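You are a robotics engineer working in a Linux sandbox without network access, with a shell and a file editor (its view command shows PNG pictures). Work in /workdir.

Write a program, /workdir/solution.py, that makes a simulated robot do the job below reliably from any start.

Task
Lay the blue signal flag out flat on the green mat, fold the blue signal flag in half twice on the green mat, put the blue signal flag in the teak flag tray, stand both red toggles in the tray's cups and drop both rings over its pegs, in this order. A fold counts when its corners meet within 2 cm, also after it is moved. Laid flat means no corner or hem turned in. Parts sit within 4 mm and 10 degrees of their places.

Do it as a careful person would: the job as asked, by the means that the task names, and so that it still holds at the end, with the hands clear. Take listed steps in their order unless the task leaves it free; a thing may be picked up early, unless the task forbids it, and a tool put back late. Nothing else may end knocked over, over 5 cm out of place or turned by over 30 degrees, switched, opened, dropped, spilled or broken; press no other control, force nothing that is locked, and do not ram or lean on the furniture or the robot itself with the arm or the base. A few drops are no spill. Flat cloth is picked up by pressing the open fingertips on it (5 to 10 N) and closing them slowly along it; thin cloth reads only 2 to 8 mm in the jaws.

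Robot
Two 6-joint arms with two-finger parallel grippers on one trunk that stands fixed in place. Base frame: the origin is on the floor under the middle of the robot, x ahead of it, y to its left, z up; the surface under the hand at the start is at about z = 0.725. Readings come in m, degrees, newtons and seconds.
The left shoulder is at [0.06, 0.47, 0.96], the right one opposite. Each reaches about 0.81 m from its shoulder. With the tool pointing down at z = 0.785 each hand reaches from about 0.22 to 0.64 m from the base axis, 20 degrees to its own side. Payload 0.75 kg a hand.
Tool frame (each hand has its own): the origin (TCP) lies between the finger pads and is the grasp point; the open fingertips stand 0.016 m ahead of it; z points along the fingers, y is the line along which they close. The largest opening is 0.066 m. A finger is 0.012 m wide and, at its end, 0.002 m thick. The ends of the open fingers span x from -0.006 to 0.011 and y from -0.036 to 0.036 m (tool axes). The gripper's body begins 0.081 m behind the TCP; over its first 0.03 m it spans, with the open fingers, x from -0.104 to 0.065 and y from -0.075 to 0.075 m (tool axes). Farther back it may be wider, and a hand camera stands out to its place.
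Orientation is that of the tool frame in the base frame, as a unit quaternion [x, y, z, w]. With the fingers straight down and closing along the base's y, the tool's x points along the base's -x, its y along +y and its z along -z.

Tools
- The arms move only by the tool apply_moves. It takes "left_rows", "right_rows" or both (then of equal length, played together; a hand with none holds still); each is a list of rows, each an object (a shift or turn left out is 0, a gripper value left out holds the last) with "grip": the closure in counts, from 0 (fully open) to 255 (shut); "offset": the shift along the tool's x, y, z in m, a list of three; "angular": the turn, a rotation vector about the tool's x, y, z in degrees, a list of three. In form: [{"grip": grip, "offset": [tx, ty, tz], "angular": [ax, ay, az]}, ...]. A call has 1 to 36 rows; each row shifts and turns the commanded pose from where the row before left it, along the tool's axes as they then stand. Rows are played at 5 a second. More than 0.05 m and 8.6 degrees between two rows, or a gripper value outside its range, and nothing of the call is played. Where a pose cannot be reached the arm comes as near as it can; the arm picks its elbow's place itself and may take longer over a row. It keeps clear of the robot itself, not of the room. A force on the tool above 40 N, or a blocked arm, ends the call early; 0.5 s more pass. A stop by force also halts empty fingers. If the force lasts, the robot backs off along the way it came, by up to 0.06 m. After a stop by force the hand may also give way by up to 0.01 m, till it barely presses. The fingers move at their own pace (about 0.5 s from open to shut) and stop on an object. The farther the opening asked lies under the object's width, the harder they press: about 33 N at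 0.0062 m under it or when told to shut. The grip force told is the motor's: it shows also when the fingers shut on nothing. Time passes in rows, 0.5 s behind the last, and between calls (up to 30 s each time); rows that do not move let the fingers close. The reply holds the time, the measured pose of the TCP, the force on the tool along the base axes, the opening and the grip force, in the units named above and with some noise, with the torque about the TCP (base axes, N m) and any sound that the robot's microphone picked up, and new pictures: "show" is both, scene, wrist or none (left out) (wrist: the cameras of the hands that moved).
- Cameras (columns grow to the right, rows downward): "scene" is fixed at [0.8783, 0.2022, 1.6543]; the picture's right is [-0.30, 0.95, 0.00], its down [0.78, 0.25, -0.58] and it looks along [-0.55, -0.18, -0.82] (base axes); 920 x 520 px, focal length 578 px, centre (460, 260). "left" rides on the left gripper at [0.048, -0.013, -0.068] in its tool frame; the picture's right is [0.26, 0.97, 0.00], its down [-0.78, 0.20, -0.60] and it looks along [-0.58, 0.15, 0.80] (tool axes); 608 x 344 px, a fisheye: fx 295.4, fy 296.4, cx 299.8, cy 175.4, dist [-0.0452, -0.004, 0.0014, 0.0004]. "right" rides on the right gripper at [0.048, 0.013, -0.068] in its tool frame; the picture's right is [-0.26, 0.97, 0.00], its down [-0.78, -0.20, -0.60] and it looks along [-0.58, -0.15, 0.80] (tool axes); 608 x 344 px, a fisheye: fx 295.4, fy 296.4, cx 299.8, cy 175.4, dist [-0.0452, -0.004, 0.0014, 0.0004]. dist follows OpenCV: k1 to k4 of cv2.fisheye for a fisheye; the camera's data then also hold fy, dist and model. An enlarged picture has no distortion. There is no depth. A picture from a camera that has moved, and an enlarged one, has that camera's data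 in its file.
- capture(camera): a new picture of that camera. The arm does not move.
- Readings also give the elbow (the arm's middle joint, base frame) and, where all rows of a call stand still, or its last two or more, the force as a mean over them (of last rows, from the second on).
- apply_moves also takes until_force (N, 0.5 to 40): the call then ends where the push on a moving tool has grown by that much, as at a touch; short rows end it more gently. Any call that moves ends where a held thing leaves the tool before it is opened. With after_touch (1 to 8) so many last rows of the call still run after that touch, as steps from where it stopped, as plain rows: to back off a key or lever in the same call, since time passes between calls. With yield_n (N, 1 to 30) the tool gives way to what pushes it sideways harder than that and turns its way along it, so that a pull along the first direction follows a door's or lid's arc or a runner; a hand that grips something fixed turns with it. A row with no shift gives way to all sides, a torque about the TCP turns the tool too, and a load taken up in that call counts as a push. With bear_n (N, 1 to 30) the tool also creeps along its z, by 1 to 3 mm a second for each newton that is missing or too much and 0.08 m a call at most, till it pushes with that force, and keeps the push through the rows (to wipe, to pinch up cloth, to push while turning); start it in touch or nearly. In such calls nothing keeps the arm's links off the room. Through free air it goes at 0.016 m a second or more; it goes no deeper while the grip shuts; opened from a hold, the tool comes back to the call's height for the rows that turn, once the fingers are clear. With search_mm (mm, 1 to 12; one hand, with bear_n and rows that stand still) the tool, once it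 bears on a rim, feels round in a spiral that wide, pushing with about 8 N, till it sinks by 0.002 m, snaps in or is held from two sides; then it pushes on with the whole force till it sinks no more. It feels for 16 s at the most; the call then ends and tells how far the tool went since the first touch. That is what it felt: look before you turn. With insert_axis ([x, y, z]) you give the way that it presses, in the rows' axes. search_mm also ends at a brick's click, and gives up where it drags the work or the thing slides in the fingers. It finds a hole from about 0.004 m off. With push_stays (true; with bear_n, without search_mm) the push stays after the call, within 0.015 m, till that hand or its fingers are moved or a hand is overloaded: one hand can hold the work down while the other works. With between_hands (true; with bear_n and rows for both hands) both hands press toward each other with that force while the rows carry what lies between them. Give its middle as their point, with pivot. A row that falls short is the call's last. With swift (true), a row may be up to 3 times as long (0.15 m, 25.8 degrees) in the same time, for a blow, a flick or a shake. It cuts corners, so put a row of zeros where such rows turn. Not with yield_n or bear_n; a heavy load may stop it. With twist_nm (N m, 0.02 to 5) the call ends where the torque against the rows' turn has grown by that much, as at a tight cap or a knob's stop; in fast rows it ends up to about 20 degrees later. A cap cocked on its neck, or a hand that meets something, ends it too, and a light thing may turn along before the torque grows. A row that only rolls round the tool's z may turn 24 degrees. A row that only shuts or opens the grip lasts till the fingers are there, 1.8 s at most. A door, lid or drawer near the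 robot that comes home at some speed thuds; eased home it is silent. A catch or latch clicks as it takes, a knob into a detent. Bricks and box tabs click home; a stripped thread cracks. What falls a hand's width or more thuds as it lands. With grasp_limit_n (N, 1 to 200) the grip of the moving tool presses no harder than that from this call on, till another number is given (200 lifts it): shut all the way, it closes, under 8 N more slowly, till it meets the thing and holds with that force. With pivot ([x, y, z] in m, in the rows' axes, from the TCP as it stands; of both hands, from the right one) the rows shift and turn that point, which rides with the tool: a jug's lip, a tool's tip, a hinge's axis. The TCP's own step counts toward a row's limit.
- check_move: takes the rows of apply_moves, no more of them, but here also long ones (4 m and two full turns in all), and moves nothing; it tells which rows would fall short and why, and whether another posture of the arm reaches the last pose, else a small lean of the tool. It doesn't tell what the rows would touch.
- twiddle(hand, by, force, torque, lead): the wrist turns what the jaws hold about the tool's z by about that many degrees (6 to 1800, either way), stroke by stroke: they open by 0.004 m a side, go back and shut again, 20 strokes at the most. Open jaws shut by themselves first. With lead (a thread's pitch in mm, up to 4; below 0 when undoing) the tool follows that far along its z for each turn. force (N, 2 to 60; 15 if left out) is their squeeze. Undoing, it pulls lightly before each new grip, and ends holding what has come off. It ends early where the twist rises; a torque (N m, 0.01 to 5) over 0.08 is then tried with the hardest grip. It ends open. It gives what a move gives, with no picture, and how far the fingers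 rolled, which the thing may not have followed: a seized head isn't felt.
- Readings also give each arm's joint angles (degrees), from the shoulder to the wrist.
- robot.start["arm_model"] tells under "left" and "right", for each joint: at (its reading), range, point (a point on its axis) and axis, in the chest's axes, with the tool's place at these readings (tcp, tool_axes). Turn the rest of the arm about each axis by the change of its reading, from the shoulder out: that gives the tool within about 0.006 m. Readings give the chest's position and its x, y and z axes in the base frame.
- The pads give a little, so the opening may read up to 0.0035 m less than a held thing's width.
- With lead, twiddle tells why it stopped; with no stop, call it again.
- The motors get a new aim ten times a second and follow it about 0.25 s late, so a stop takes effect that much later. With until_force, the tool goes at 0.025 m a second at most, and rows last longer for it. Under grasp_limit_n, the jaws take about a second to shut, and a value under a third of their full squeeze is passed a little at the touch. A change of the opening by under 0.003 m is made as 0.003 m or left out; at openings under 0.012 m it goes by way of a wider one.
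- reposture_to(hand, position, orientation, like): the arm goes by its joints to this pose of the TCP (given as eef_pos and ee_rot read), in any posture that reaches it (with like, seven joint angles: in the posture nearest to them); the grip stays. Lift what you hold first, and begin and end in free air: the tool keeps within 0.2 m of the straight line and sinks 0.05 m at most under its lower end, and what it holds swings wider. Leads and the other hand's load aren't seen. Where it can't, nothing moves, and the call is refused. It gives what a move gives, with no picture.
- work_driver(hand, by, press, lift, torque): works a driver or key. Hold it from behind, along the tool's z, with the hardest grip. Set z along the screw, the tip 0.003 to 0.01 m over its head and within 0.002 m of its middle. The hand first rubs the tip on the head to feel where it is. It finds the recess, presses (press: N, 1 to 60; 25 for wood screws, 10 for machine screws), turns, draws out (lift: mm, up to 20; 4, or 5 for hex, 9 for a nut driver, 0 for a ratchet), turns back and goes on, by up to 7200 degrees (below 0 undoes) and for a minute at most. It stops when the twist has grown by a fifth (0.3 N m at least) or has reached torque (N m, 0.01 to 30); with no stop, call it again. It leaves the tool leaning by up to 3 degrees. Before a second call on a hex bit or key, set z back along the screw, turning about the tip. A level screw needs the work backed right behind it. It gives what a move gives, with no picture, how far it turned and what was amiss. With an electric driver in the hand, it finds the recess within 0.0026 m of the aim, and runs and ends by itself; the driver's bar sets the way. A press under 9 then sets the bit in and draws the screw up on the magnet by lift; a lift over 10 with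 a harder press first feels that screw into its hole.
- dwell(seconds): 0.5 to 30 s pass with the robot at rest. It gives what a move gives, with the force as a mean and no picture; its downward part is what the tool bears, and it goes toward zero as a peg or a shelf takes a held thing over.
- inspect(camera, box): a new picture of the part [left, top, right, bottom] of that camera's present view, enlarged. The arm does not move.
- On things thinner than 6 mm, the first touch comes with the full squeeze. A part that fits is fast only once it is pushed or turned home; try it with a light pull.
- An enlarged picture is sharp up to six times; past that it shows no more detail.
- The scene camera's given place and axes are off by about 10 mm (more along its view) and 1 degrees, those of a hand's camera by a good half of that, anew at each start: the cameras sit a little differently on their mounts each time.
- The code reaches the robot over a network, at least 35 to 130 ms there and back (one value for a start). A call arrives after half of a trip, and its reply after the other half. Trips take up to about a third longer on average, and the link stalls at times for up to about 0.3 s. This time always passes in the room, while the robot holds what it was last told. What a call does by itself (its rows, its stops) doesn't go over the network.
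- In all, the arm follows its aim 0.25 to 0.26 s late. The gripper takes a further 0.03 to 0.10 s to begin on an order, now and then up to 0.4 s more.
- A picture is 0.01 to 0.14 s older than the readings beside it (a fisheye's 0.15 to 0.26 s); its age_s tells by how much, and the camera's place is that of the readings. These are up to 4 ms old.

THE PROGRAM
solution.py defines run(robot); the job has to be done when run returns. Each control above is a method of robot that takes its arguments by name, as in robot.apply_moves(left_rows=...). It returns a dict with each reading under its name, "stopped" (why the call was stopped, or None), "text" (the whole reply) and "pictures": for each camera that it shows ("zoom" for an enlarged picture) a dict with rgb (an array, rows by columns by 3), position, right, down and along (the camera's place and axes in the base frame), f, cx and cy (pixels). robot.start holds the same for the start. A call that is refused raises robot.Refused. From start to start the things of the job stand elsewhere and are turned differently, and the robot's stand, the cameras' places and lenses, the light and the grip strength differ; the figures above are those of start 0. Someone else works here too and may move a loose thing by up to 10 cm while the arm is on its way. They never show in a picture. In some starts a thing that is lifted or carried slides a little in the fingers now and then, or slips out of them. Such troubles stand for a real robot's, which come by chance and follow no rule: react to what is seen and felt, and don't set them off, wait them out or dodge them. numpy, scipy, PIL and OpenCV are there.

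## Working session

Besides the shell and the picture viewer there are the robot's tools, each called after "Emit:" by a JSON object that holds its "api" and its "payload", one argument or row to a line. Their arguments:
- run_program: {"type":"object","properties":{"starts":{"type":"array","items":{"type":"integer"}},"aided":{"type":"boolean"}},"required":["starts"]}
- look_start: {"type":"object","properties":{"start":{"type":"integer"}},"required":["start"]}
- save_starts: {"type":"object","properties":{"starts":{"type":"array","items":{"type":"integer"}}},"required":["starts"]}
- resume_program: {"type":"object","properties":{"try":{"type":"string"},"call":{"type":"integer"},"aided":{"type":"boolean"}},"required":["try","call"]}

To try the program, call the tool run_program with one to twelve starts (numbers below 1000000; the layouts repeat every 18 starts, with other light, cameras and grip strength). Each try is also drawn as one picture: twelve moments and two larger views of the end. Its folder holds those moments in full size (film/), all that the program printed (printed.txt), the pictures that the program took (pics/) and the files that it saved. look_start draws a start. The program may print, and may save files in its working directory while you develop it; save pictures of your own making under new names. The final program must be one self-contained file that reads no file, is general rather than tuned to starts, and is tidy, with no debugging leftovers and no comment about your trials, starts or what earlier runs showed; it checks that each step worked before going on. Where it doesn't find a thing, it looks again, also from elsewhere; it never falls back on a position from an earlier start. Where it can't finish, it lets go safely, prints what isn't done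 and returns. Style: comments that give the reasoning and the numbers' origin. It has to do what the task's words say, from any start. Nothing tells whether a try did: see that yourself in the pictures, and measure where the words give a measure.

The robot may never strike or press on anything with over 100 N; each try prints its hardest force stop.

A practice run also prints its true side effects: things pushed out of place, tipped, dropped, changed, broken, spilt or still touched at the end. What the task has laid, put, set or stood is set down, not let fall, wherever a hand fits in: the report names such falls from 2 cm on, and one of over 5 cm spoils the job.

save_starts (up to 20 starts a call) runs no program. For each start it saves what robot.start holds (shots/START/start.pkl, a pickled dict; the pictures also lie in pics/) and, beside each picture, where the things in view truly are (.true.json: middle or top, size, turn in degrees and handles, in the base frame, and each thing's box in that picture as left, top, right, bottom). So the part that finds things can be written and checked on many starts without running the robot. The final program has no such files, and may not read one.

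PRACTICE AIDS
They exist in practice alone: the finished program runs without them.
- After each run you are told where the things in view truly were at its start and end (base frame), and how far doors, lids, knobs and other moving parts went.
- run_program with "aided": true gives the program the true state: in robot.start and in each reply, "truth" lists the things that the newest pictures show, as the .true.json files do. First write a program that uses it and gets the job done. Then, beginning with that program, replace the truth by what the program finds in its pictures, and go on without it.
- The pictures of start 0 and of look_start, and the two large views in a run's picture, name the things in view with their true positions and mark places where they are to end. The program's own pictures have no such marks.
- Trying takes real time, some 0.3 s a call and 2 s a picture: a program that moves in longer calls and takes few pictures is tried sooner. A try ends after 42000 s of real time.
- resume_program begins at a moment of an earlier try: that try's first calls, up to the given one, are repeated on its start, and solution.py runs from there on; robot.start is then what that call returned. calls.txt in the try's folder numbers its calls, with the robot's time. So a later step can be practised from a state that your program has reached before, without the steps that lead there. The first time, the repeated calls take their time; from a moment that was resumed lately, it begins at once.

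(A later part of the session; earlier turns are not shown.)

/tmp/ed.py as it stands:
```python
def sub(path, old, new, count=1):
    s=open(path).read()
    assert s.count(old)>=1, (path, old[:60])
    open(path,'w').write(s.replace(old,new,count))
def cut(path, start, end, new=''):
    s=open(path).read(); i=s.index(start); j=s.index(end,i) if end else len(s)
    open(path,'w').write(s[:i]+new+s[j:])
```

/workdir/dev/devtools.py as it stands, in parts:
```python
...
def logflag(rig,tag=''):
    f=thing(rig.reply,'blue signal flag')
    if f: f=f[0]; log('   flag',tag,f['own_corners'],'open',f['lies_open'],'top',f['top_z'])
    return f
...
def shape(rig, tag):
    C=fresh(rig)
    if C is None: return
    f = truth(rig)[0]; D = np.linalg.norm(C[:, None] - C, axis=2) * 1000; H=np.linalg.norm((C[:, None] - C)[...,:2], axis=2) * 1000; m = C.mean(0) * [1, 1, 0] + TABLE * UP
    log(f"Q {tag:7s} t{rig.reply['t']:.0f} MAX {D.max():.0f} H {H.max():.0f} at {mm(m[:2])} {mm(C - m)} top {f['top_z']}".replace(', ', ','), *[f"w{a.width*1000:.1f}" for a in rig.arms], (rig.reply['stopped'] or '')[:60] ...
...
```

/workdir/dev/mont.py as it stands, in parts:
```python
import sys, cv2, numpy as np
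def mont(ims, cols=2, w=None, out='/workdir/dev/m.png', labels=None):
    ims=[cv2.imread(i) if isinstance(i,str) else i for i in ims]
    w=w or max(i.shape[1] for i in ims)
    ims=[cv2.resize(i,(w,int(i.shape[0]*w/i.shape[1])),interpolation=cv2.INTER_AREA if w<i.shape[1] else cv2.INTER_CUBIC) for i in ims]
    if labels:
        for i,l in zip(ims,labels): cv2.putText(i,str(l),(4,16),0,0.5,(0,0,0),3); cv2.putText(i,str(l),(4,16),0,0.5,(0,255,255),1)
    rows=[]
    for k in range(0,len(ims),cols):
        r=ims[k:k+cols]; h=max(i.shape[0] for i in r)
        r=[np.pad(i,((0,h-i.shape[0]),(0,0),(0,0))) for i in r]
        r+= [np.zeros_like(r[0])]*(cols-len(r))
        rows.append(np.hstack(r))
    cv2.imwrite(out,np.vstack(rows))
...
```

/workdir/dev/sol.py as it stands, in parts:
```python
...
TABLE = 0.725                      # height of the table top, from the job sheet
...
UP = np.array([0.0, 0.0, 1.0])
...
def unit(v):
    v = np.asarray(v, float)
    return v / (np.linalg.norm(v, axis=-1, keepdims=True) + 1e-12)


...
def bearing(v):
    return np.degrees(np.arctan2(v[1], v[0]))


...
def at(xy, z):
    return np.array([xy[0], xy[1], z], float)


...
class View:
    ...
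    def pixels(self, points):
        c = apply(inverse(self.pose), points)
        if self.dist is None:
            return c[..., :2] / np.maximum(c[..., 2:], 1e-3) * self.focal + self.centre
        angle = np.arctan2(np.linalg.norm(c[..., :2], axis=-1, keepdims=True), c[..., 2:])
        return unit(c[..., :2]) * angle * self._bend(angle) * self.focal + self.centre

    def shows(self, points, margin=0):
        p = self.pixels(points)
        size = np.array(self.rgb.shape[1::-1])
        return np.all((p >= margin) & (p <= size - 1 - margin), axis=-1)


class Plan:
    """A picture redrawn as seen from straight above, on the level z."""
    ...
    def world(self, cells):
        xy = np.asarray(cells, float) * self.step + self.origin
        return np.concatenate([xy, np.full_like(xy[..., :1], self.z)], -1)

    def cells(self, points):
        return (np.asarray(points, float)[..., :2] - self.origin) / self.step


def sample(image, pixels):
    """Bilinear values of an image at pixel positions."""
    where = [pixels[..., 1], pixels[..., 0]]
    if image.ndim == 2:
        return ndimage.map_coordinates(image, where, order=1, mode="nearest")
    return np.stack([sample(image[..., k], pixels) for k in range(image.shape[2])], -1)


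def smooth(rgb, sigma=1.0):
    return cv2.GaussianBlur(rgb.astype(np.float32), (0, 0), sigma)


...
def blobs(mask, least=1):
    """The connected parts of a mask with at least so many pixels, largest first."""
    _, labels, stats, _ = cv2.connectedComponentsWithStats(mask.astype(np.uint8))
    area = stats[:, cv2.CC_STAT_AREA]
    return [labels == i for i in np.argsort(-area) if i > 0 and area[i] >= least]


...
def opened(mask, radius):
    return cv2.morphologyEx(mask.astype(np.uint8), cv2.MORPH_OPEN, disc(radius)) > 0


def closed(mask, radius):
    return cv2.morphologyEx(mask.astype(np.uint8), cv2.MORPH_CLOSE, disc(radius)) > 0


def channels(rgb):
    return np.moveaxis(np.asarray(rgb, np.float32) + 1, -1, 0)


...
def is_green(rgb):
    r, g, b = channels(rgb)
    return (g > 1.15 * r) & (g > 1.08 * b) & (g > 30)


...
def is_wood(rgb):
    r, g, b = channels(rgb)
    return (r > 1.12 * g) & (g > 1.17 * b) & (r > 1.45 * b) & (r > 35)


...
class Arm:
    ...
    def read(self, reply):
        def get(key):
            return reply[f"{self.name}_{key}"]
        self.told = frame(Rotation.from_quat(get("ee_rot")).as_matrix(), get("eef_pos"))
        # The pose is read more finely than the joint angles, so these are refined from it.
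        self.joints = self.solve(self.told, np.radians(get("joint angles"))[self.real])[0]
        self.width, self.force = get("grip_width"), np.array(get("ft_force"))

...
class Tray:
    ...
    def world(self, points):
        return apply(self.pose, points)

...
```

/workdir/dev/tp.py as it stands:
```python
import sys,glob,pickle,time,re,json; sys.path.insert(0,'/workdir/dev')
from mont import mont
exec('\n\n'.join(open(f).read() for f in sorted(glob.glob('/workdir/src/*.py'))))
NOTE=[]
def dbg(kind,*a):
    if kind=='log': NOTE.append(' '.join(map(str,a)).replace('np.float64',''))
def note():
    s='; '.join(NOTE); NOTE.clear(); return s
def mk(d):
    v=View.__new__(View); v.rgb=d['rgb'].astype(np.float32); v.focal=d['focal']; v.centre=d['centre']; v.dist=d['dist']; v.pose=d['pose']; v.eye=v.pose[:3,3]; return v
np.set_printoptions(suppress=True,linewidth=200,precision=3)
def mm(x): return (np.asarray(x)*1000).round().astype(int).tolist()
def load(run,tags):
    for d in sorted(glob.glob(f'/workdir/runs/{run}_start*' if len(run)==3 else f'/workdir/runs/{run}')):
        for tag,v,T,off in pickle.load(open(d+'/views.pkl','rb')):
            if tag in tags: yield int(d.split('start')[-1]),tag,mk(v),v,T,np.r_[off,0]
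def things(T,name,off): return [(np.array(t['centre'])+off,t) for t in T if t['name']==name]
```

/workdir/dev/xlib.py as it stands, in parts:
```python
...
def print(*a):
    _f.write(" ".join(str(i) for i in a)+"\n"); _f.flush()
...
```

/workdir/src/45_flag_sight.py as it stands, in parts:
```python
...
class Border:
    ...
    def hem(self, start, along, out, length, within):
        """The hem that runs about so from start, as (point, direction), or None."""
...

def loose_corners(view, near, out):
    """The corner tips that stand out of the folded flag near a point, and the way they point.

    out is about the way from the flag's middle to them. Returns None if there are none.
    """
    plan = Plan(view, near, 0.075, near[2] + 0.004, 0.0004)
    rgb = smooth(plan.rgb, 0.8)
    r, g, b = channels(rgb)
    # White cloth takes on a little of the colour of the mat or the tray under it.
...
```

```bash
cd /workdir; python3 - <<'E'
exec(open('/tmp/ed.py').read())
cut('src/45_flag_sight.py','def loose_corners',None,'''def sharp_corners(plan, mask, span, out):
    """Where the outline of a mask turns sharply within so many mm to either side and points about this way."""
    found, n = [], round(span / plan.step)
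    for contour in cv2.findContours(mask.astype(np.uint8), cv2.RETR_EXTERNAL, cv2.CHAIN_APPROX_NONE)[0]:
        if len(contour) < 12 * n:
            continue
        points = plan.world(ndimage.gaussian_filter1d(contour[:, 0].astype(float), 1.0, axis=0, mode="wrap"))
        before, after = unit(points - np.roll(points, n, 0)), unit(np.roll(points, -n, 0) - points)
        sharpness = np.degrees(np.arctan2(0.05 - np.cross(before, after)[:, 2], np.sum(before * after, 1)))
        ways = unit(before - after)
        keep = (sharpness > 50) & (sharpness == ndimage.maximum_filter1d(sharpness, 2 * n + 1, mode="wrap"))
        found += [(p, w) for p, w in zip(points[keep], ways[keep]) if w @ out > 0.45]
    return found


def loose_corners(view, near, out):
    """The tips of the folded flag's corners near a point, as lists of the white and the blue ones.

    out is the way from the flag's middle to them. The white ones lie on top; a blue
    one shows only where it stands out from under them.
    """
    plan = Plan(view, near, 0.07, near[2] + 0.005, 0.0003)
    rgb = smooth(plan.rgb, 0.8)
    r, g, b = channels(rgb)
    clear = view.shows(plan.points, 1)
    # White cloth takes on a little of the colour of the mat or the tray under it.
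    white = opened((b > 0.72 * r) & (b < 1.25 * r) & (r > 0.93 * g) & (g > 0.4 * np.percentile(g, 99)) & clear, 2)
    blue = (b > 1.15 * np.maximum(r, g)) & (b > 45) & clear
    ground = (is_green(rgb) | is_wood(rgb)) & clear
    cloth = next(iter(blobs(closed(white | blue, 2), 5000)), np.zeros_like(blue))
    inner = ndimage.binary_erosion(clear, iterations=15)

    def share(mask, point):
        return sample(mask.astype(float), plan.cells([point]))[0]
    whites = [p for p, way in sharp_corners(plan, closed(white & cloth, 3), 0.003, out)
              if share(inner, p) > 0.5 and share(ground | blue, p + 0.002 * way) > 0.5]
    blues = [p for p, way in sharp_corners(plan, cloth, 0.002, out)
             if share(inner, p) > 0.5 and share(ground, p + 0.002 * way) > 0.5 and share(blue, p - 0.0012 * way) > 0.5]
    # Both white corners are equally far from the flag's middle; what lies well behind is a ripple in the hem.
    whites = [p for p in whites if p @ out > max(q @ out for q in whites) - 0.012]
    return [[at(p, near[2]) for p in tips] for tips in (whites, blues)]
''')
E
cat > /tmp/td.py <<'E'
import sys
exec(open('/workdir/dev/tp.py').read())
out_=[]; show=sys.argv[2:]; 
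for run in sys.argv[1].split(','):
  cnt={}
  for st,tag,v,d,T,off in load(run,['tips']):
    if v.dist is not None: continue
    k=cnt[st]=cnt.get(st,-1)+1
    f=[t for t in T if t['name']=='blue signal flag'][0]; C=np.array(f['own_corners'])+off; m=C.mean(0)
    out=unit((m-np.array(f['centre'])-off)*[1,1,0]); near=at(m,TABLE+(0.006 if m[1]<-0.22 else 0))
    W,B=loose_corners(v,near,out); A=np.array(W+B)
    H=np.linalg.norm((C[:,None]-C)[...,:2],axis=2).max(); S=np.linalg.norm(A[:,None]-A,axis=2).max() if len(A) else -1
    err=[min(np.linalg.norm((p-C)[:,:2],axis=1)) for p in A]
    flag='BAD' if len(A) and max(err)>0.008 else 'under' if S<H-0.008 else ''
    print(run,f'{st}:{k}',d['who'][0],round(bearing(out)),'H',mm(H),'S',mm(S),'W',mm([(p-m)[:2] for p in W]),'B',mm([(p-m)[:2] for p in B]),'true',mm(C-at(m,TABLE)),flag)
    if f'{run}:{st}:{k}' in show:
        im=np.clip(v.rgb[...,::-1],0,255).astype(np.uint8).copy(); s=600/im.shape[1]; im=cv2.resize(im,None,fx=s,fy=s,interpolation=cv2.INTER_AREA)
        for i,p in enumerate(v.pixels(C)*s): cv2.circle(im,tuple(int(x) for x in p),2,(0,0,255),-1); cv2.putText(im,str(i),(int(p[0])+4,int(p[1])-4),0,0.45,(0,0,255),1)
        for p in A: cv2.circle(im,tuple(int(x) for x in v.pixels(p+UP*0.005)*s),6,(0,255,255),1)
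        cv2.putText(im,f'{run}:{st}:{k} {d["who"]}',(5,15),0,0.5,(0,255,255),1); out_.append(im)
if out_:
  H=max(i.shape[0] for i in out_); out=[cv2.copyMakeBorder(i,0,H-i.shape[0],0,0,0) for i in out_]
  while len(out)%3: out.append(out[0]*0)
  cv2.imwrite('/workdir/dev/m.png',np.vstack([np.hstack(out[i:i+3]) for i in range(0,len(out),3)]))
E
python3 /tmp/td.py 047,054 | sed 's/, /,/g' | cut -c1-190
```

```text
047 235:0 r 39 H 24 S 24 W [[5,0]] B [[-10,9],[5,-11]] true [[1,1,5],[-11,9,6],[6,-8,1],[2,-2,12]] 
047 235:1 r 39 H 17 S 16 W [[-4,7],[5,-1]] B [[-3,3],[4,-7]] true [[4,-2,10],[-2,5,0],[6,-5,3],[-9,2,3]] 
047 235:2 r 38 H 13 S -1000 W [] B [] true [[1,-1,14],[-1,3,3],[6,-2,2],[-7,0,4]] under
047 235:3 r 35 H 13 S 8 W [[-4,5],[3,1]] B [] true [[-1,0,15],[2,-1,3],[5,3,1],[-7,-1,5]] 
047 235:4 r 28 H 15 S 14 W [[-3,10],[6,-1]] B [] true [[2,-4,21],[2,-3,9],[6,2,10],[-9,4,12]] BAD
047 236:0 l 45 H 26 S 26 W [[3,-5]] B [[-9,13],[13,-1]] true [[2,-4,5],[-9,14,8],[11,-2,1],[-5,-7,12]] 
047 236:1 l 50 H 17 S 12 W [[0,-4]] B [[2,8],[6,2]] true [[0,-4,2],[2,9,9],[4,1,1],[-6,-6,18]] 
047 236:2 r 38 H 20 S 17 W [[0,-2],[2,-6]] B [[6,10],[4,3]] true [[1,-5,11],[3,8,16],[4,5,9],[-8,-9,27]] 
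047 236:3 r 38 H 15 S 16 W [[-1,-3],[6,-7]] B [[5,9]] true [[0,-2,10],[1,7,17],[0,3,8],[0,-8,19]] 
047 237:0 r 43 H 80 S 82 W [[-12,22],[-8,17]] B [[33,-47]] true [[-13,20,6],[-12,17,3],[33,-46,1],[-10,10,14]] 
047 237:1 r 40 H 34 S 34 W [[-1,10]] B [[11,-21]] true [[-3,9,4],[-4,5,2],[12,-22,1],[-5,7,14]] 
047 237:2 r 35 H 27 S 27 W [[-1,12]] B [[9,-13]] true [[-1,7,8],[-2,0,0],[10,-13,1],[-8,7,20]] 
047 237:3 r 33 H 27 S 0 W [] B [[6,-13]] true [[-1,6,7],[-4,-2,0],[10,-14,0],[-6,9,9]] under
047 237:4 r 33 H 23 S 0 W [] B [[4,-12]] true [[-1,4,0],[-5,-1,6],[9,-12,0],[-3,8,7]] under
047 237:5 r 28 H 24 S 0 W [] B [[7,-13]] true [[-1,8,16],[-4,0,11],[10,-13,6],[-4,6,15]] under
047 237:6 r 28 H 16 S 0 W [[-1,4]] B [] true [[2,6,12],[-4,-2,6],[6,-8,6],[-4,5,15]] under
047 239:0 r 48 H 16 S 15 W [[-4,4]] B [[-1,4],[6,-7]] true [[-3,3,7],[0,3,6],[9,-6,1],[-6,-1,14]] 
047 239:1 r 47 H 13 S 8 W [[-2,2]] B [[1,-1],[2,-5]] true [[0,3,5],[3,0,3],[4,-4,1],[-8,0,8]] 
047 239:2 r 46 H 19 S 10 W [[0,5]] B [[8,-1]] true [[-1,3,18],[5,-3,15],[8,-2,15],[-11,2,21]] under
047 241:0 l 43 H 33 S 32 W [[5,0]] B [[-12,12],[10,-11]] true [[6,0,4],[-10,13,7],[11,-12,0],[-6,0,15]] 
047 241:1 l 49 H 16 S 13 W [[4,1]] B [[-8,6]] true [[5,2,8],[-7,5,3],[3,-7,2],[-2,0,11]] 
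047 241:2 l 51 H 13 S 9 W [[3,2]] B [[-5,4]] true [[4,4,8],[-5,4,3],[1,-7,2],[1,1,12]] 
047 241:3 r 64 H 15 S 18 W [[4,4]] B [[-12,-5]] true [[7,5,15],[-7,0,8],[-1,-5,6],[0,-1,20]] 
047 243:0 l 40 H 27 S 27 W [[11,1]] B [[-15,10]] true [[9,2,4],[-16,10,4],[3,-9,0],[4,-2,11]] 
047 243:1 r 58 H 29 S 0 W [[10,4]] B [] true [[10,5,10],[-19,4,9],[2,-3,6],[8,-6,18]] under
047 244:0 r 55 H 152 S 0 W [[14,0]] B [] true [[-44,34,16],[-44,34,16],[73,-63,11],[15,-6,13]] under
047 244:1 r 53 H 90 S 96 W [[-20,39]] B [[30,-43]] true [[-21,30,17],[-24,29,17],[32,-42,1],[12,-16,3]] BAD
047 244:2 r 60 H 90 S 82 W [[-29,21]] B [[20,-24],[34,-32]] true [[-27,24,1],[-31,26,0],[39,-32,1],[18,-18,5]] under
047 244:3 r 62 H 37 S 19 W [[-8,6]] B [[1,-10]] true [[-7,7,4],[-13,11,1],[19,-8,0],[0,-10,8]] under
047 244:4 r 61 H 41 S 1 W [[-13,8]] B [[-12,8]] true [[-12,8,11],[-11,10,6],[25,-9,6],[-3,-10,18]] under
047 244:5 r 61 H 29 S 0 W [] B [[12,-3]] true [[-6,4,8],[-13,5,6],[15,-1,6],[4,-9,19]] under
047 245:0 l 61 H 132 S 40 W [[29,-14]] B [[62,-36]] true [[-42,43,8],[-56,8,0],[64,-37,1],[33,-12,13]] under
047 245:1 l 62 H 95 S 9 W [[31,-21]] B [[36,-28]] true [[-26,40,9],[-47,7,0],[37,-31,1],[34,-18,16]] under
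047 245:2 r 75 H 129 S 30 W [[35,-12]] B [[52,-36]] true [[-32,29,18],[-61,20,6],[57,-33,7],[35,-15,18]] under
047 245:3 r 84 H 136 S 29 W [[38,-9]] B [[61,-26]] true [[-39,24,18],[-66,9,6],[66,-22,6],[39,-11,20]] under
047 245:4 r 86 H 124 S 11 W [[42,-11]] B [[51,-18]] true [[-33,16,23],[-66,9,6],[56,-15,6],[44,-11,17]] under
047 246:0 l 44 H 43 S 44 W [[13,-8]] B [[-21,19],[3,-4]] true [[13,-8,3],[-20,20,8],[3,-4,1],[3,-8,14]] 
047 246:1 l 43 H 16 S 11 W [[6,2]] B [[-4,6]] true [[6,2,2],[-2,8,11],[1,-2,2],[-4,-8,20]] 
047 246:2 r 43 H 18 S 15 W [[11,1]] B [[2,12],[4,2]] true [[8,0,9],[-4,8,17],[2,2,7],[-6,-10,26]] 
047 248:0 r 51 H 24 S 23 W [[-3,3]] B [[-3,7],[13,-10]] true [[-4,2,6],[-4,6,6],[14,-10,1],[-7,0,14]] 
047 248:1 r 51 H 17 S 16 W [[-4,5],[1,0]] B [[6,-8]] true [[-1,-3,14],[-2,6,3],[8,-8,1],[-4,4,7]] 
047 248:2 r 48 H 12 S 12 W [[5,-2]] B [[-6,3]] true [[1,-5,13],[-3,6,0],[4,-2,6],[-2,2,3]] 
047 248:3 r 60 H 25 S 22 W [[12,-6],[-8,4]] B [[-4,1]] true [[9,-9,18],[-7,5,10],[7,-3,10],[-10,8,8]] 
047 248:4 r 64 H 13 S 12 W [[-4,-4],[7,-1]] B [[-1,-3]] true [[4,-4,21],[-2,2,6],[4,-3,10],[-6,5,6]] 
047 249:0 r 48 H 26 S 18 W [[2,5]] B [[10,-12]] true [[0,5,6],[-9,7,6],[11,-10,1],[-2,-2,12]] under
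047 249:1 r 49 H 10 S 10 W [[-3,4],[2,1]] B [[3,-4]] true [[-1,-1,16],[0,2,0],[5,-2,1],[-4,3,14]] 
047 249:2 r 34 H 11 S 13 W [[-1,9]] B [[-3,-1],[-3,-4]] true [[-1,-2,26],[2,-2,10],[4,-2,8],[-5,5,24]] 
047 251:0 r 39 H 21 S 6 W [[7,4],[10,-1]] B [] true [[9,0,5],[-10,9,5],[1,-9,0],[2,1,13]] under
047 251:1 r 38 H 19 S 10 W [[7,1]] B [[-2,6]] true [[5,1,8],[-3,6,7],[6,-11,1],[-6,3,9]] under
047 251:2 r 7 H 16 S 0 W [[6,0]] B [] true [[6,1,15],[-2,6,13],[1,-10,7],[-6,4,17]] under
054 235:0 r 45 H 37 S 38 W [[-2,12]] B [[13,-23]] true [[-2,12,4],[-9,1,1],[14,-22,2],[-4,8,12]] 
054 235:1 r 44 H 12 S 14 W [[1,6]] B [[2,-8]] true [[3,2,11],[-8,-1,0],[3,-6,1],[1,5,7]] 
054 235:2 r 44 H 15 S 14 W [[-1,5]] B [[1,-9]] true [[5,4,2],[-8,-3,1],[3,-8,1],[-1,6,5]] 
054 235:3 r 43 H 14 S 0 W [[-2,2]] B [] true [[6,-2,6],[-8,-2,0],[3,-2,1],[0,5,2]] under
054 235:4 r 38 H 16 S 15 W [[-3,4]] B [[3,-9]] true [[6,2,11],[-8,-3,6],[5,-7,7],[-2,7,10]] 
054 236:0 l 42 H 22 S 0 W [[11,2]] B [] true [[9,1,3],[-13,2,2],[1,-6,0],[4,2,13]] under
054 236:1 r 19 H 26 S 11 W [[11,5],[11,-6]] B [] true [[11,-5,7],[-13,6,7],[-1,-3,6],[4,2,18]] under
054 237:0 r 39 H 21 S 20 W [[7,-2]] B [[-9,10]] true [[7,-3,5],[-10,8,7],[1,2,2],[2,-9,12]] 
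054 237:1 r 44 H 10 S 9 W [[3,-2]] B [[-3,5]] true [[3,-2,3],[-3,4,2],[-2,2,0],[1,-5,3]] 
054 237:2 r 34 H 17 S 17 W [[5,-2],[3,-9]] B [[-2,7]] true [[4,-4,11],[-4,6,12],[-1,8,9],[2,-10,10]] 
054 237:3 r 32 H 7 S 5 W [[4,1]] B [[0,4]] true [[2,-1,14],[-2,2,11],[0,2,10],[1,-4,10]] 
054 239:0 r 46 H 18 S 15 W [[-5,3]] B [[4,4],[7,-4]] true [[-5,3,9],[4,3,9],[10,-3,1],[-8,-3,14]] 
054 239:1 r 45 H 8 S 7 W [[-4,1]] B [[2,1],[1,-4]] true [[-3,1,6],[3,2,5],[4,-2,1],[-4,-1,8]] 
054 239:2 r 44 H 11 S 8 W [[-1,3]] B [[4,2],[5,-2]] true [[-3,1,17],[3,1,15],[6,-1,9],[-5,-2,18]] 
054 241:0 l 44 H 24 S 17 W [[1,7]] B [[8,-9]] true [[2,7,9],[-11,4,6],[8,-11,1],[2,-2,16]] 
054 241:1 l 48 H 13 S 12 W [[2,6]] B [[2,-6]] true [[4,6,0],[-5,-3,0],[3,-7,1],[-1,3,4]] 
054 241:2 r 68 H 17 S 16 W [[-5,4]] B [[1,-10]] true [[0,10,8],[-1,-6,9],[7,-6,7],[-6,3,15]] 
054 241:3 r 64 H 13 S 0 W [] B [[-6,-2]] true [[6,3,9],[-3,-7,7],[0,3,7],[-2,0,6]] under
054 243:0 l 32 H 31 S 31 W [[11,-5]] B [[-13,14]] true [[10,-5,4],[-14,15,6],[1,-3,1],[4,-8,11]] 
054 243:1 l 42 H 16 S 13 W [[-6,1],[3,0]] B [[-3,7],[4,-5]] true [[3,0,4],[-6,7,7],[3,-6,0],[1,-2,4]] 
054 243:2 l 39 H 12 S 0 W [[3,-1]] B [] true [[2,-1,2],[-5,7,2],[-1,-4,0],[3,-1,5]] under
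054 243:3 l 54 H 16 S 49 W [[-12,14],[-3,0],[5,2]] B [[-40,21]] true [[5,-1,2],[-10,3,9],[2,-5,0],[4,2,2]] BAD
054 243:4 l 58 H 28 S 39 W [[-11,13],[1,3]] B [[-20,14],[13,-8]] true [[-1,3,1],[-11,5,3],[13,-9,1],[-1,2,1]] BAD
054 243:5 r 77 H 18 S 37 W [[-20,10]] B [[-34,3],[-27,2],[3,-2]] true [[2,2,8],[-13,-4,17],[4,3,6],[5,-1,6]] BAD
054 243:6 r 83 H 14 S 27 W [[-14,7],[7,-6]] B [[-20,0]] true [[-2,3,9],[-6,-3,15],[-1,3,6],[8,-3,11]] BAD
054 243:7 r 79 H 11 S 22 W [[-12,9],[4,-6]] B [[-15,1]] true [[-1,2,7],[0,-3,13],[-5,2,6],[6,-1,9]] BAD
054 243:8 r 76 H 7 S 23 W [[-16,11],[-2,0],[3,-3]] B [] true [[0,2,10],[-3,-2,13],[-2,0,8],[4,-1,8]] BAD
054 243:9 r 81 H 9 S -1000 W [] B [] true [[2,2,11],[-4,-1,14],[-4,1,9],[6,-2,16]] under
054 243:10 r 81 H 9 S -1000 W [] B [] true [[2,2,11],[-4,-1,14],[-4,1,9],[6,-2,16]] under
054 243:11 r 81 H 9 S -1000 W [] B [] true [[2,2,11],[-4,-1,14],[-4,1,9],[6,-2,16]] under
054 244:0 r 34 H 32 S 27 W [[-6,3]] B [[0,10],[14,-14]] true [[-6,3,7],[-1,9,8],[17,-13,1],[-12,1,14]] 
054 244:1 r 37 H 15 S 13 W [[-8,0],[-2,-2]] B [[2,4],[4,-5]] true [[-1,-1,6],[2,4,7],[6,-4,2],[-8,1,7]] 
054 244:2 r 41 H 17 S 13 W [[-8,1],[1,-1]] B [[1,3],[4,-4]] true [[1,-1,15],[1,3,15],[7,-1,8],[-10,0,17]] 
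054 245:0 l 31 H 51 S 46 W [[17,-22]] B [[-11,15]] true [[20,-23,6],[-11,18,8],[-10,13,1],[0,-8,13]] 
054 245:1 l 31 H 51 S 47 W [[17,-22]] B [[-10,16]] true [[20,-23,6],[-11,18,8],[-10,13,1],[0,-8,14]] 
054 246:0 l 33 H 32 S 0 W [[20,-6]] B [] true [[21,-6,5],[-8,5,2],[-3,-3,0],[-9,4,11]] under
054 246:1 r 22 H 34 S 0 W [[27,-5]] B [] true [[20,-10,15],[-9,9,7],[-4,-1,6],[-8,2,16]] BAD
054 248:0 r 41 H 25 S 25 W [[1,-6]] B [[-2,17],[13,-3]] true [[0,-6,7],[-4,15,11],[14,-3,2],[-10,-6,14]] 
054 248:1 r 42 H 24 S 9 W [] B [[9,9],[8,0]] true [[-6,-6,15],[8,8,9],[10,2,0],[-13,-4,8]] under
054 248:2 r 62 H 28 S 11 W [] B [[7,13],[12,3]] true [[-2,-8,22],[4,11,16],[11,6,7],[-13,-8,15]] under
054 251:0 r 40 H 63 S 48 W [[15,-4]] B [[-9,37],[-7,4]] true [[13,-4,7],[-11,36,7],[-7,-27,0],[4,-6,13]] BAD
054 251:1 r 38 H 39 S 13 W [[6,3]] B [[4,16]] true [[4,2,4],[3,17,4],[-8,-20,0],[2,3,13]] under
054 251:2 r 39 H 21 S 7 W [[11,7],[9,1]] B [] true [[8,1,5],[-3,7,0],[-9,-12,0],[5,4,16]] under
054 251:3 r 21 H 33 S 34 W [[0,-15]] B [[-7,18],[-6,3]] true [[3,-14,12],[-3,5,11],[-1,19,7],[0,-11,20]] 
054 251:4 r 20 H 12 S 10 W [[0,-7]] B [[-3,2]] true [[2,-3,9],[-2,6,10],[0,4,11],[-2,-6,21]] 
```

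```bash
cd /workdir && ls src dev && wc -l src/*.py && cat src/45_flag_sight.py
```

```text
dev:
__pycache__
an12.py
beam.py
build.py
cal
cal1.pkl
cal1.py
cal2.py
cal3.py
cal4.py
cal5.py
carve.py
chain.py
col.py
devtools.py
dry10.py
dry6.py
dry7.py
dry8.py
dry9.py
e_ab.py
e_flag.py
e_lift.py
e_pinch.py
e_time.py
f1.py
fake.py
full.py
g1.py
g2.py
gaps.sh
hull.npy
last.sh
layouts.png
layouts.py
lint.py
m.png
m1.png
meas.py
mont.py
p1.py
p2.py
p3.py
plan2.py
r12.npy
replay.py
sheet.py
sheet0.png
sheet1.png
sheet2.png
show.sh
sol.py
stiff.py
stiff2.py
t_cal.py
t_corner.py
t_hair.py
t_side.py
t_tray.py
tp.py
variant.txt
vis.py
x1.py
x10.py
x11.py
x12.py
x13.py
x14.py
x15.py
x16.py
x17.py
x18.py
x2.py
x3.py
x4.py
x5.py
x6.py
x7.py
x8.py
x9.py
xc2.py
xc3.py
xcommon.py
xlib.py
y1.py
y10.py
y2.py
y3.py
y4.py
y4_old.py
y5.py
y6.py
y7.py
y8.py
y9.py
ycommon.py
z1.py
z2.py
zcommon.py

src:
00_head.py
10_geom.py
20_arm.py
25_clear.py
30_calib.py
40_touch.py
45_flag_sight.py
46_tray_sight.py
47_part_sight.py
50_tray.py
60_flag.py
65_fold.py
70_parts.py
90_run.py
    18 src/00_head.py
   225 src/10_geom.py
   282 src/20_arm.py
    28 src/25_clear.py
   198 src/30_calib.py
   117 src/40_touch.py
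   141 src/45_flag_sight.py
    99 src/46_tray_sight.py
   169 src/47_part_sight.py
    94 src/50_tray.py
   141 src/60_flag.py
   318 src/65_fold.py
   254 src/70_parts.py
    47 src/90_run.py
  2131 total
# ---------------------------------------------------------------- seeing the flag

FLAG = np.array([0.300, 0.378])    # depth and width of the spread flag, measured
HOIST = 0.024                      # width of the white strip along its left hem
# The corners' order: near left, near right, far right, far left.
DIAGONALS = np.array([[-1, 1, 0], [-1, -1, 0], [1, -1, 0], [1, 1, 0]])


class Border:
    """Where the flag ends in a picture: points on the table, with outward normals.

    White is much like the grey table, so it counts as flag only on a given mat;
    beyond that mat's edge the white strip is taken to lie left of the blue.
    """

    def __init__(self, view, middle, half, step, mat=None):
        plan = Plan(view, middle, half, TABLE + 0.001, step)
        rgb = smooth(plan.rgb)
        cloth, green = is_blue(rgb), is_green(rgb)
        if mat is not None and green.any():
            white = ~green & (rgb.min(2) > 0.95 * np.median(rgb[green, 1]))
            rows = round(HOIST / step)
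            strip = cv2.dilate(opened(cloth, 1).astype(np.uint8), np.ones((rows, 1)), anchor=(0, rows - 1)) > 0
            cloth = closed(cloth | np.where(mat.covers(plan.points, 0.003), white, strip), 3)
        cloth = sum(blobs(opened(cloth, 1), 3e-4 / step ** 2), np.zeros(cloth.shape))
        p, n = edges(smooth(255 * cloth, 1.5), 20)
        inside, outside = (sample(rgb, p + n * d / step) for d in (0.005, -0.005))
        # Where the black robot lies outside, it only hides the flag.
        free = is_green(outside) | (outside[:, 0] > 0.6 * inside[:, 2])
        self.points = plan.world(p[free]) * [1, 1, 0] + TABLE * UP
        self.normals = np.c_[-n[free], np.zeros(free.sum())]
        self.step = step

    def extreme(self, way):
        return self.points[np.argmax(self.points @ way)] if len(self.points) else None

    def bulge(self, point, out):
        """How far beyond this point the border passes it."""
        off = self.points - point
        near = (self.normals @ out > 0.5) & (np.abs(off @ np.cross(UP, out)) < 0.008) & (np.abs(off @ out) < 0.03)
        return np.median(off[near] @ out) if near.any() else 0.0

    def hem(self, start, along, out, length, within):
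        """The hem that runs about so from start, as (point, direction), or None."""
        s, d = (self.points - start) @ along, (self.points - start) @ out
        keep = (self.normals @ out > 0.85) & (s > 0.005) & (s < length) & (np.abs(d) < within)
        s, d = s[keep], d[keep]
        if len(s) < 5:
            return None
        # Of all slopes up to 11 degrees, take the line that has most points within 1.5 mm.
        offsets = np.sort(d - np.linspace(-0.2, 0.2, 21)[:, None] * s)
        votes = np.array([np.searchsorted(o, o + 0.003) - np.arange(len(o)) for o in offsets])
        i, j = np.unravel_index(np.argmax(votes), votes.shape)
        on = np.abs(d - (i - 10) * 0.02 * s - offsets[i, j] - 0.0015) < 0.002
        if on.sum() * self.step < max(0.012, 0.2 * length):
            return None
        s, d = s[on], d[on]
        # A short piece tells little about the slope, which then stays as expected.
        slope = np.mean((s - s.mean()) * d) / (s.var() + 0.008 ** 2)
        return start + (d.mean() - slope * s.mean()) * out, unit(along + slope * out)


class Corner:
    """A corner of the flag, with the directions in which its side hem and cross hem leave it."""

    def __init__(self, point, along, inward):
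        self.point, self.along, self.inward = at(point, TABLE), unit(along), unit(inward)

    def spot(self, along, inward, height=0.0):
        return self.point + along * self.along + inward * self.inward + height * UP

    def seen(self, view, within=0.025, lengths=(0.1, 0.1)):
        """This corner as the picture shows it, where the lines of its hems cross; or None.

        A curled tip misleads, so the lines are better than the tip itself.
        """
        strip = HOIST if self.inward[1] < 0 else 0.0
        border = Border(view, self.spot(0.04, 0.04 + strip), 0.1, 0.0007)
        start = self.spot(0, strip)
        side = border.hem(start, self.along, -self.inward, lengths[0], within)
        cross = border.hem(start, self.inward, -self.along, lengths[1], within)
        if side is None or cross is None:
            return None
        steps = np.linalg.solve(np.c_[side[1], -cross[1]][:2], (cross[0] - side[0])[:2])
        return Corner(side[0] + steps[0] * side[1] - strip * cross[1], side[1], cross[1])


def corners_from(points):
    """The four corners of a quadrilateral, given as points in the usual order."""
    return [Corner(points[i], points[3 - i] - points[i], points[i ^ 1] - points[i]) for i in range(4)]


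def rough_flag(rig, mat):
    """The flag's corners from the scene camera, as its farthest points along the diagonals."""
    border = Border(rig.look(rig.scene), (0.48, 0.0), np.array([0.29, 0.48]), 0.002, mat)
    if len(border.points) < 100:
        return None
    return corners_from([border.extreme(way) for way in DIAGONALS])


def sharp_corners(plan, mask, span, out):
    """Where the outline of a mask turns sharply within so many mm to either side and points about this way."""
    found, n = [], round(span / plan.step)
    for contour in cv2.findContours(mask.astype(np.uint8), cv2.RETR_EXTERNAL, cv2.CHAIN_APPROX_NONE)[0]:
        if len(contour) < 12 * n:
            continue
        points = plan.world(ndimage.gaussian_filter1d(contour[:, 0].astype(float), 1.0, axis=0, mode="wrap"))
        before, after = unit(points - np.roll(points, n, 0)), unit(np.roll(points, -n, 0) - points)
        sharpness = np.degrees(np.arctan2(0.05 - np.cross(before, after)[:, 2], np.sum(before * after, 1)))
        ways = unit(before - after)
        keep = (sharpness > 50) & (sharpness == ndimage.maximum_filter1d(sharpness, 2 * n + 1, mode="wrap"))
        found += [(p, w) for p, w in zip(points[keep], ways[keep]) if w @ out > 0.45]
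    return found


def loose_corners(view, near, out):
    """The tips of the folded flag's corners near a point, as lists of the white and the blue ones.

    out is the way from the flag's middle to them. The white ones lie on top; a blue
    one shows only where it stands out from under them.
    """
    plan = Plan(view, near, 0.07, near[2] + 0.005, 0.0003)
    rgb = smooth(plan.rgb, 0.8)
    r, g, b = channels(rgb)
    clear = view.shows(plan.points, 1)
    # White cloth takes on a little of the colour of the mat or the tray under it.
    white = opened((b > 0.72 * r) & (b < 1.25 * r) & (r > 0.93 * g) & (g > 0.4 * np.percentile(g, 99)) & clear, 2)
    blue = (b > 1.15 * np.maximum(r, g)) & (b > 45) & clear
    ground = (is_green(rgb) | is_wood(rgb)) & clear
    cloth = next(iter(blobs(closed(white | blue, 2), 5000)), np.zeros_like(blue))
    inner = ndimage.binary_erosion(clear, iterations=15)

    def share(mask, point):
        return sample(mask.astype(float), plan.cells([point]))[0]
    whites = [p for p, way in sharp_corners(plan, closed(white & cloth, 3), 0.003, out)
              if share(inner, p) > 0.5 and share(ground | blue, p + 0.002 * way) > 0.5]
    blues = [p for p, way in sharp_corners(plan, cloth, 0.002, out)
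             if share(inner, p) > 0.5 and share(ground, p + 0.002 * way) > 0.5 and share(blue, p - 0.0012 * way) > 0.5]
    # Both white corners are equally far from the flag's middle; what lies well behind is a ripple in the hem.
    whites = [p for p in whites if p @ out > max(q @ out for q in whites) - 0.012]
    return [[at(p, near[2]) for p in tips] for tips in (whites, blues)]
```

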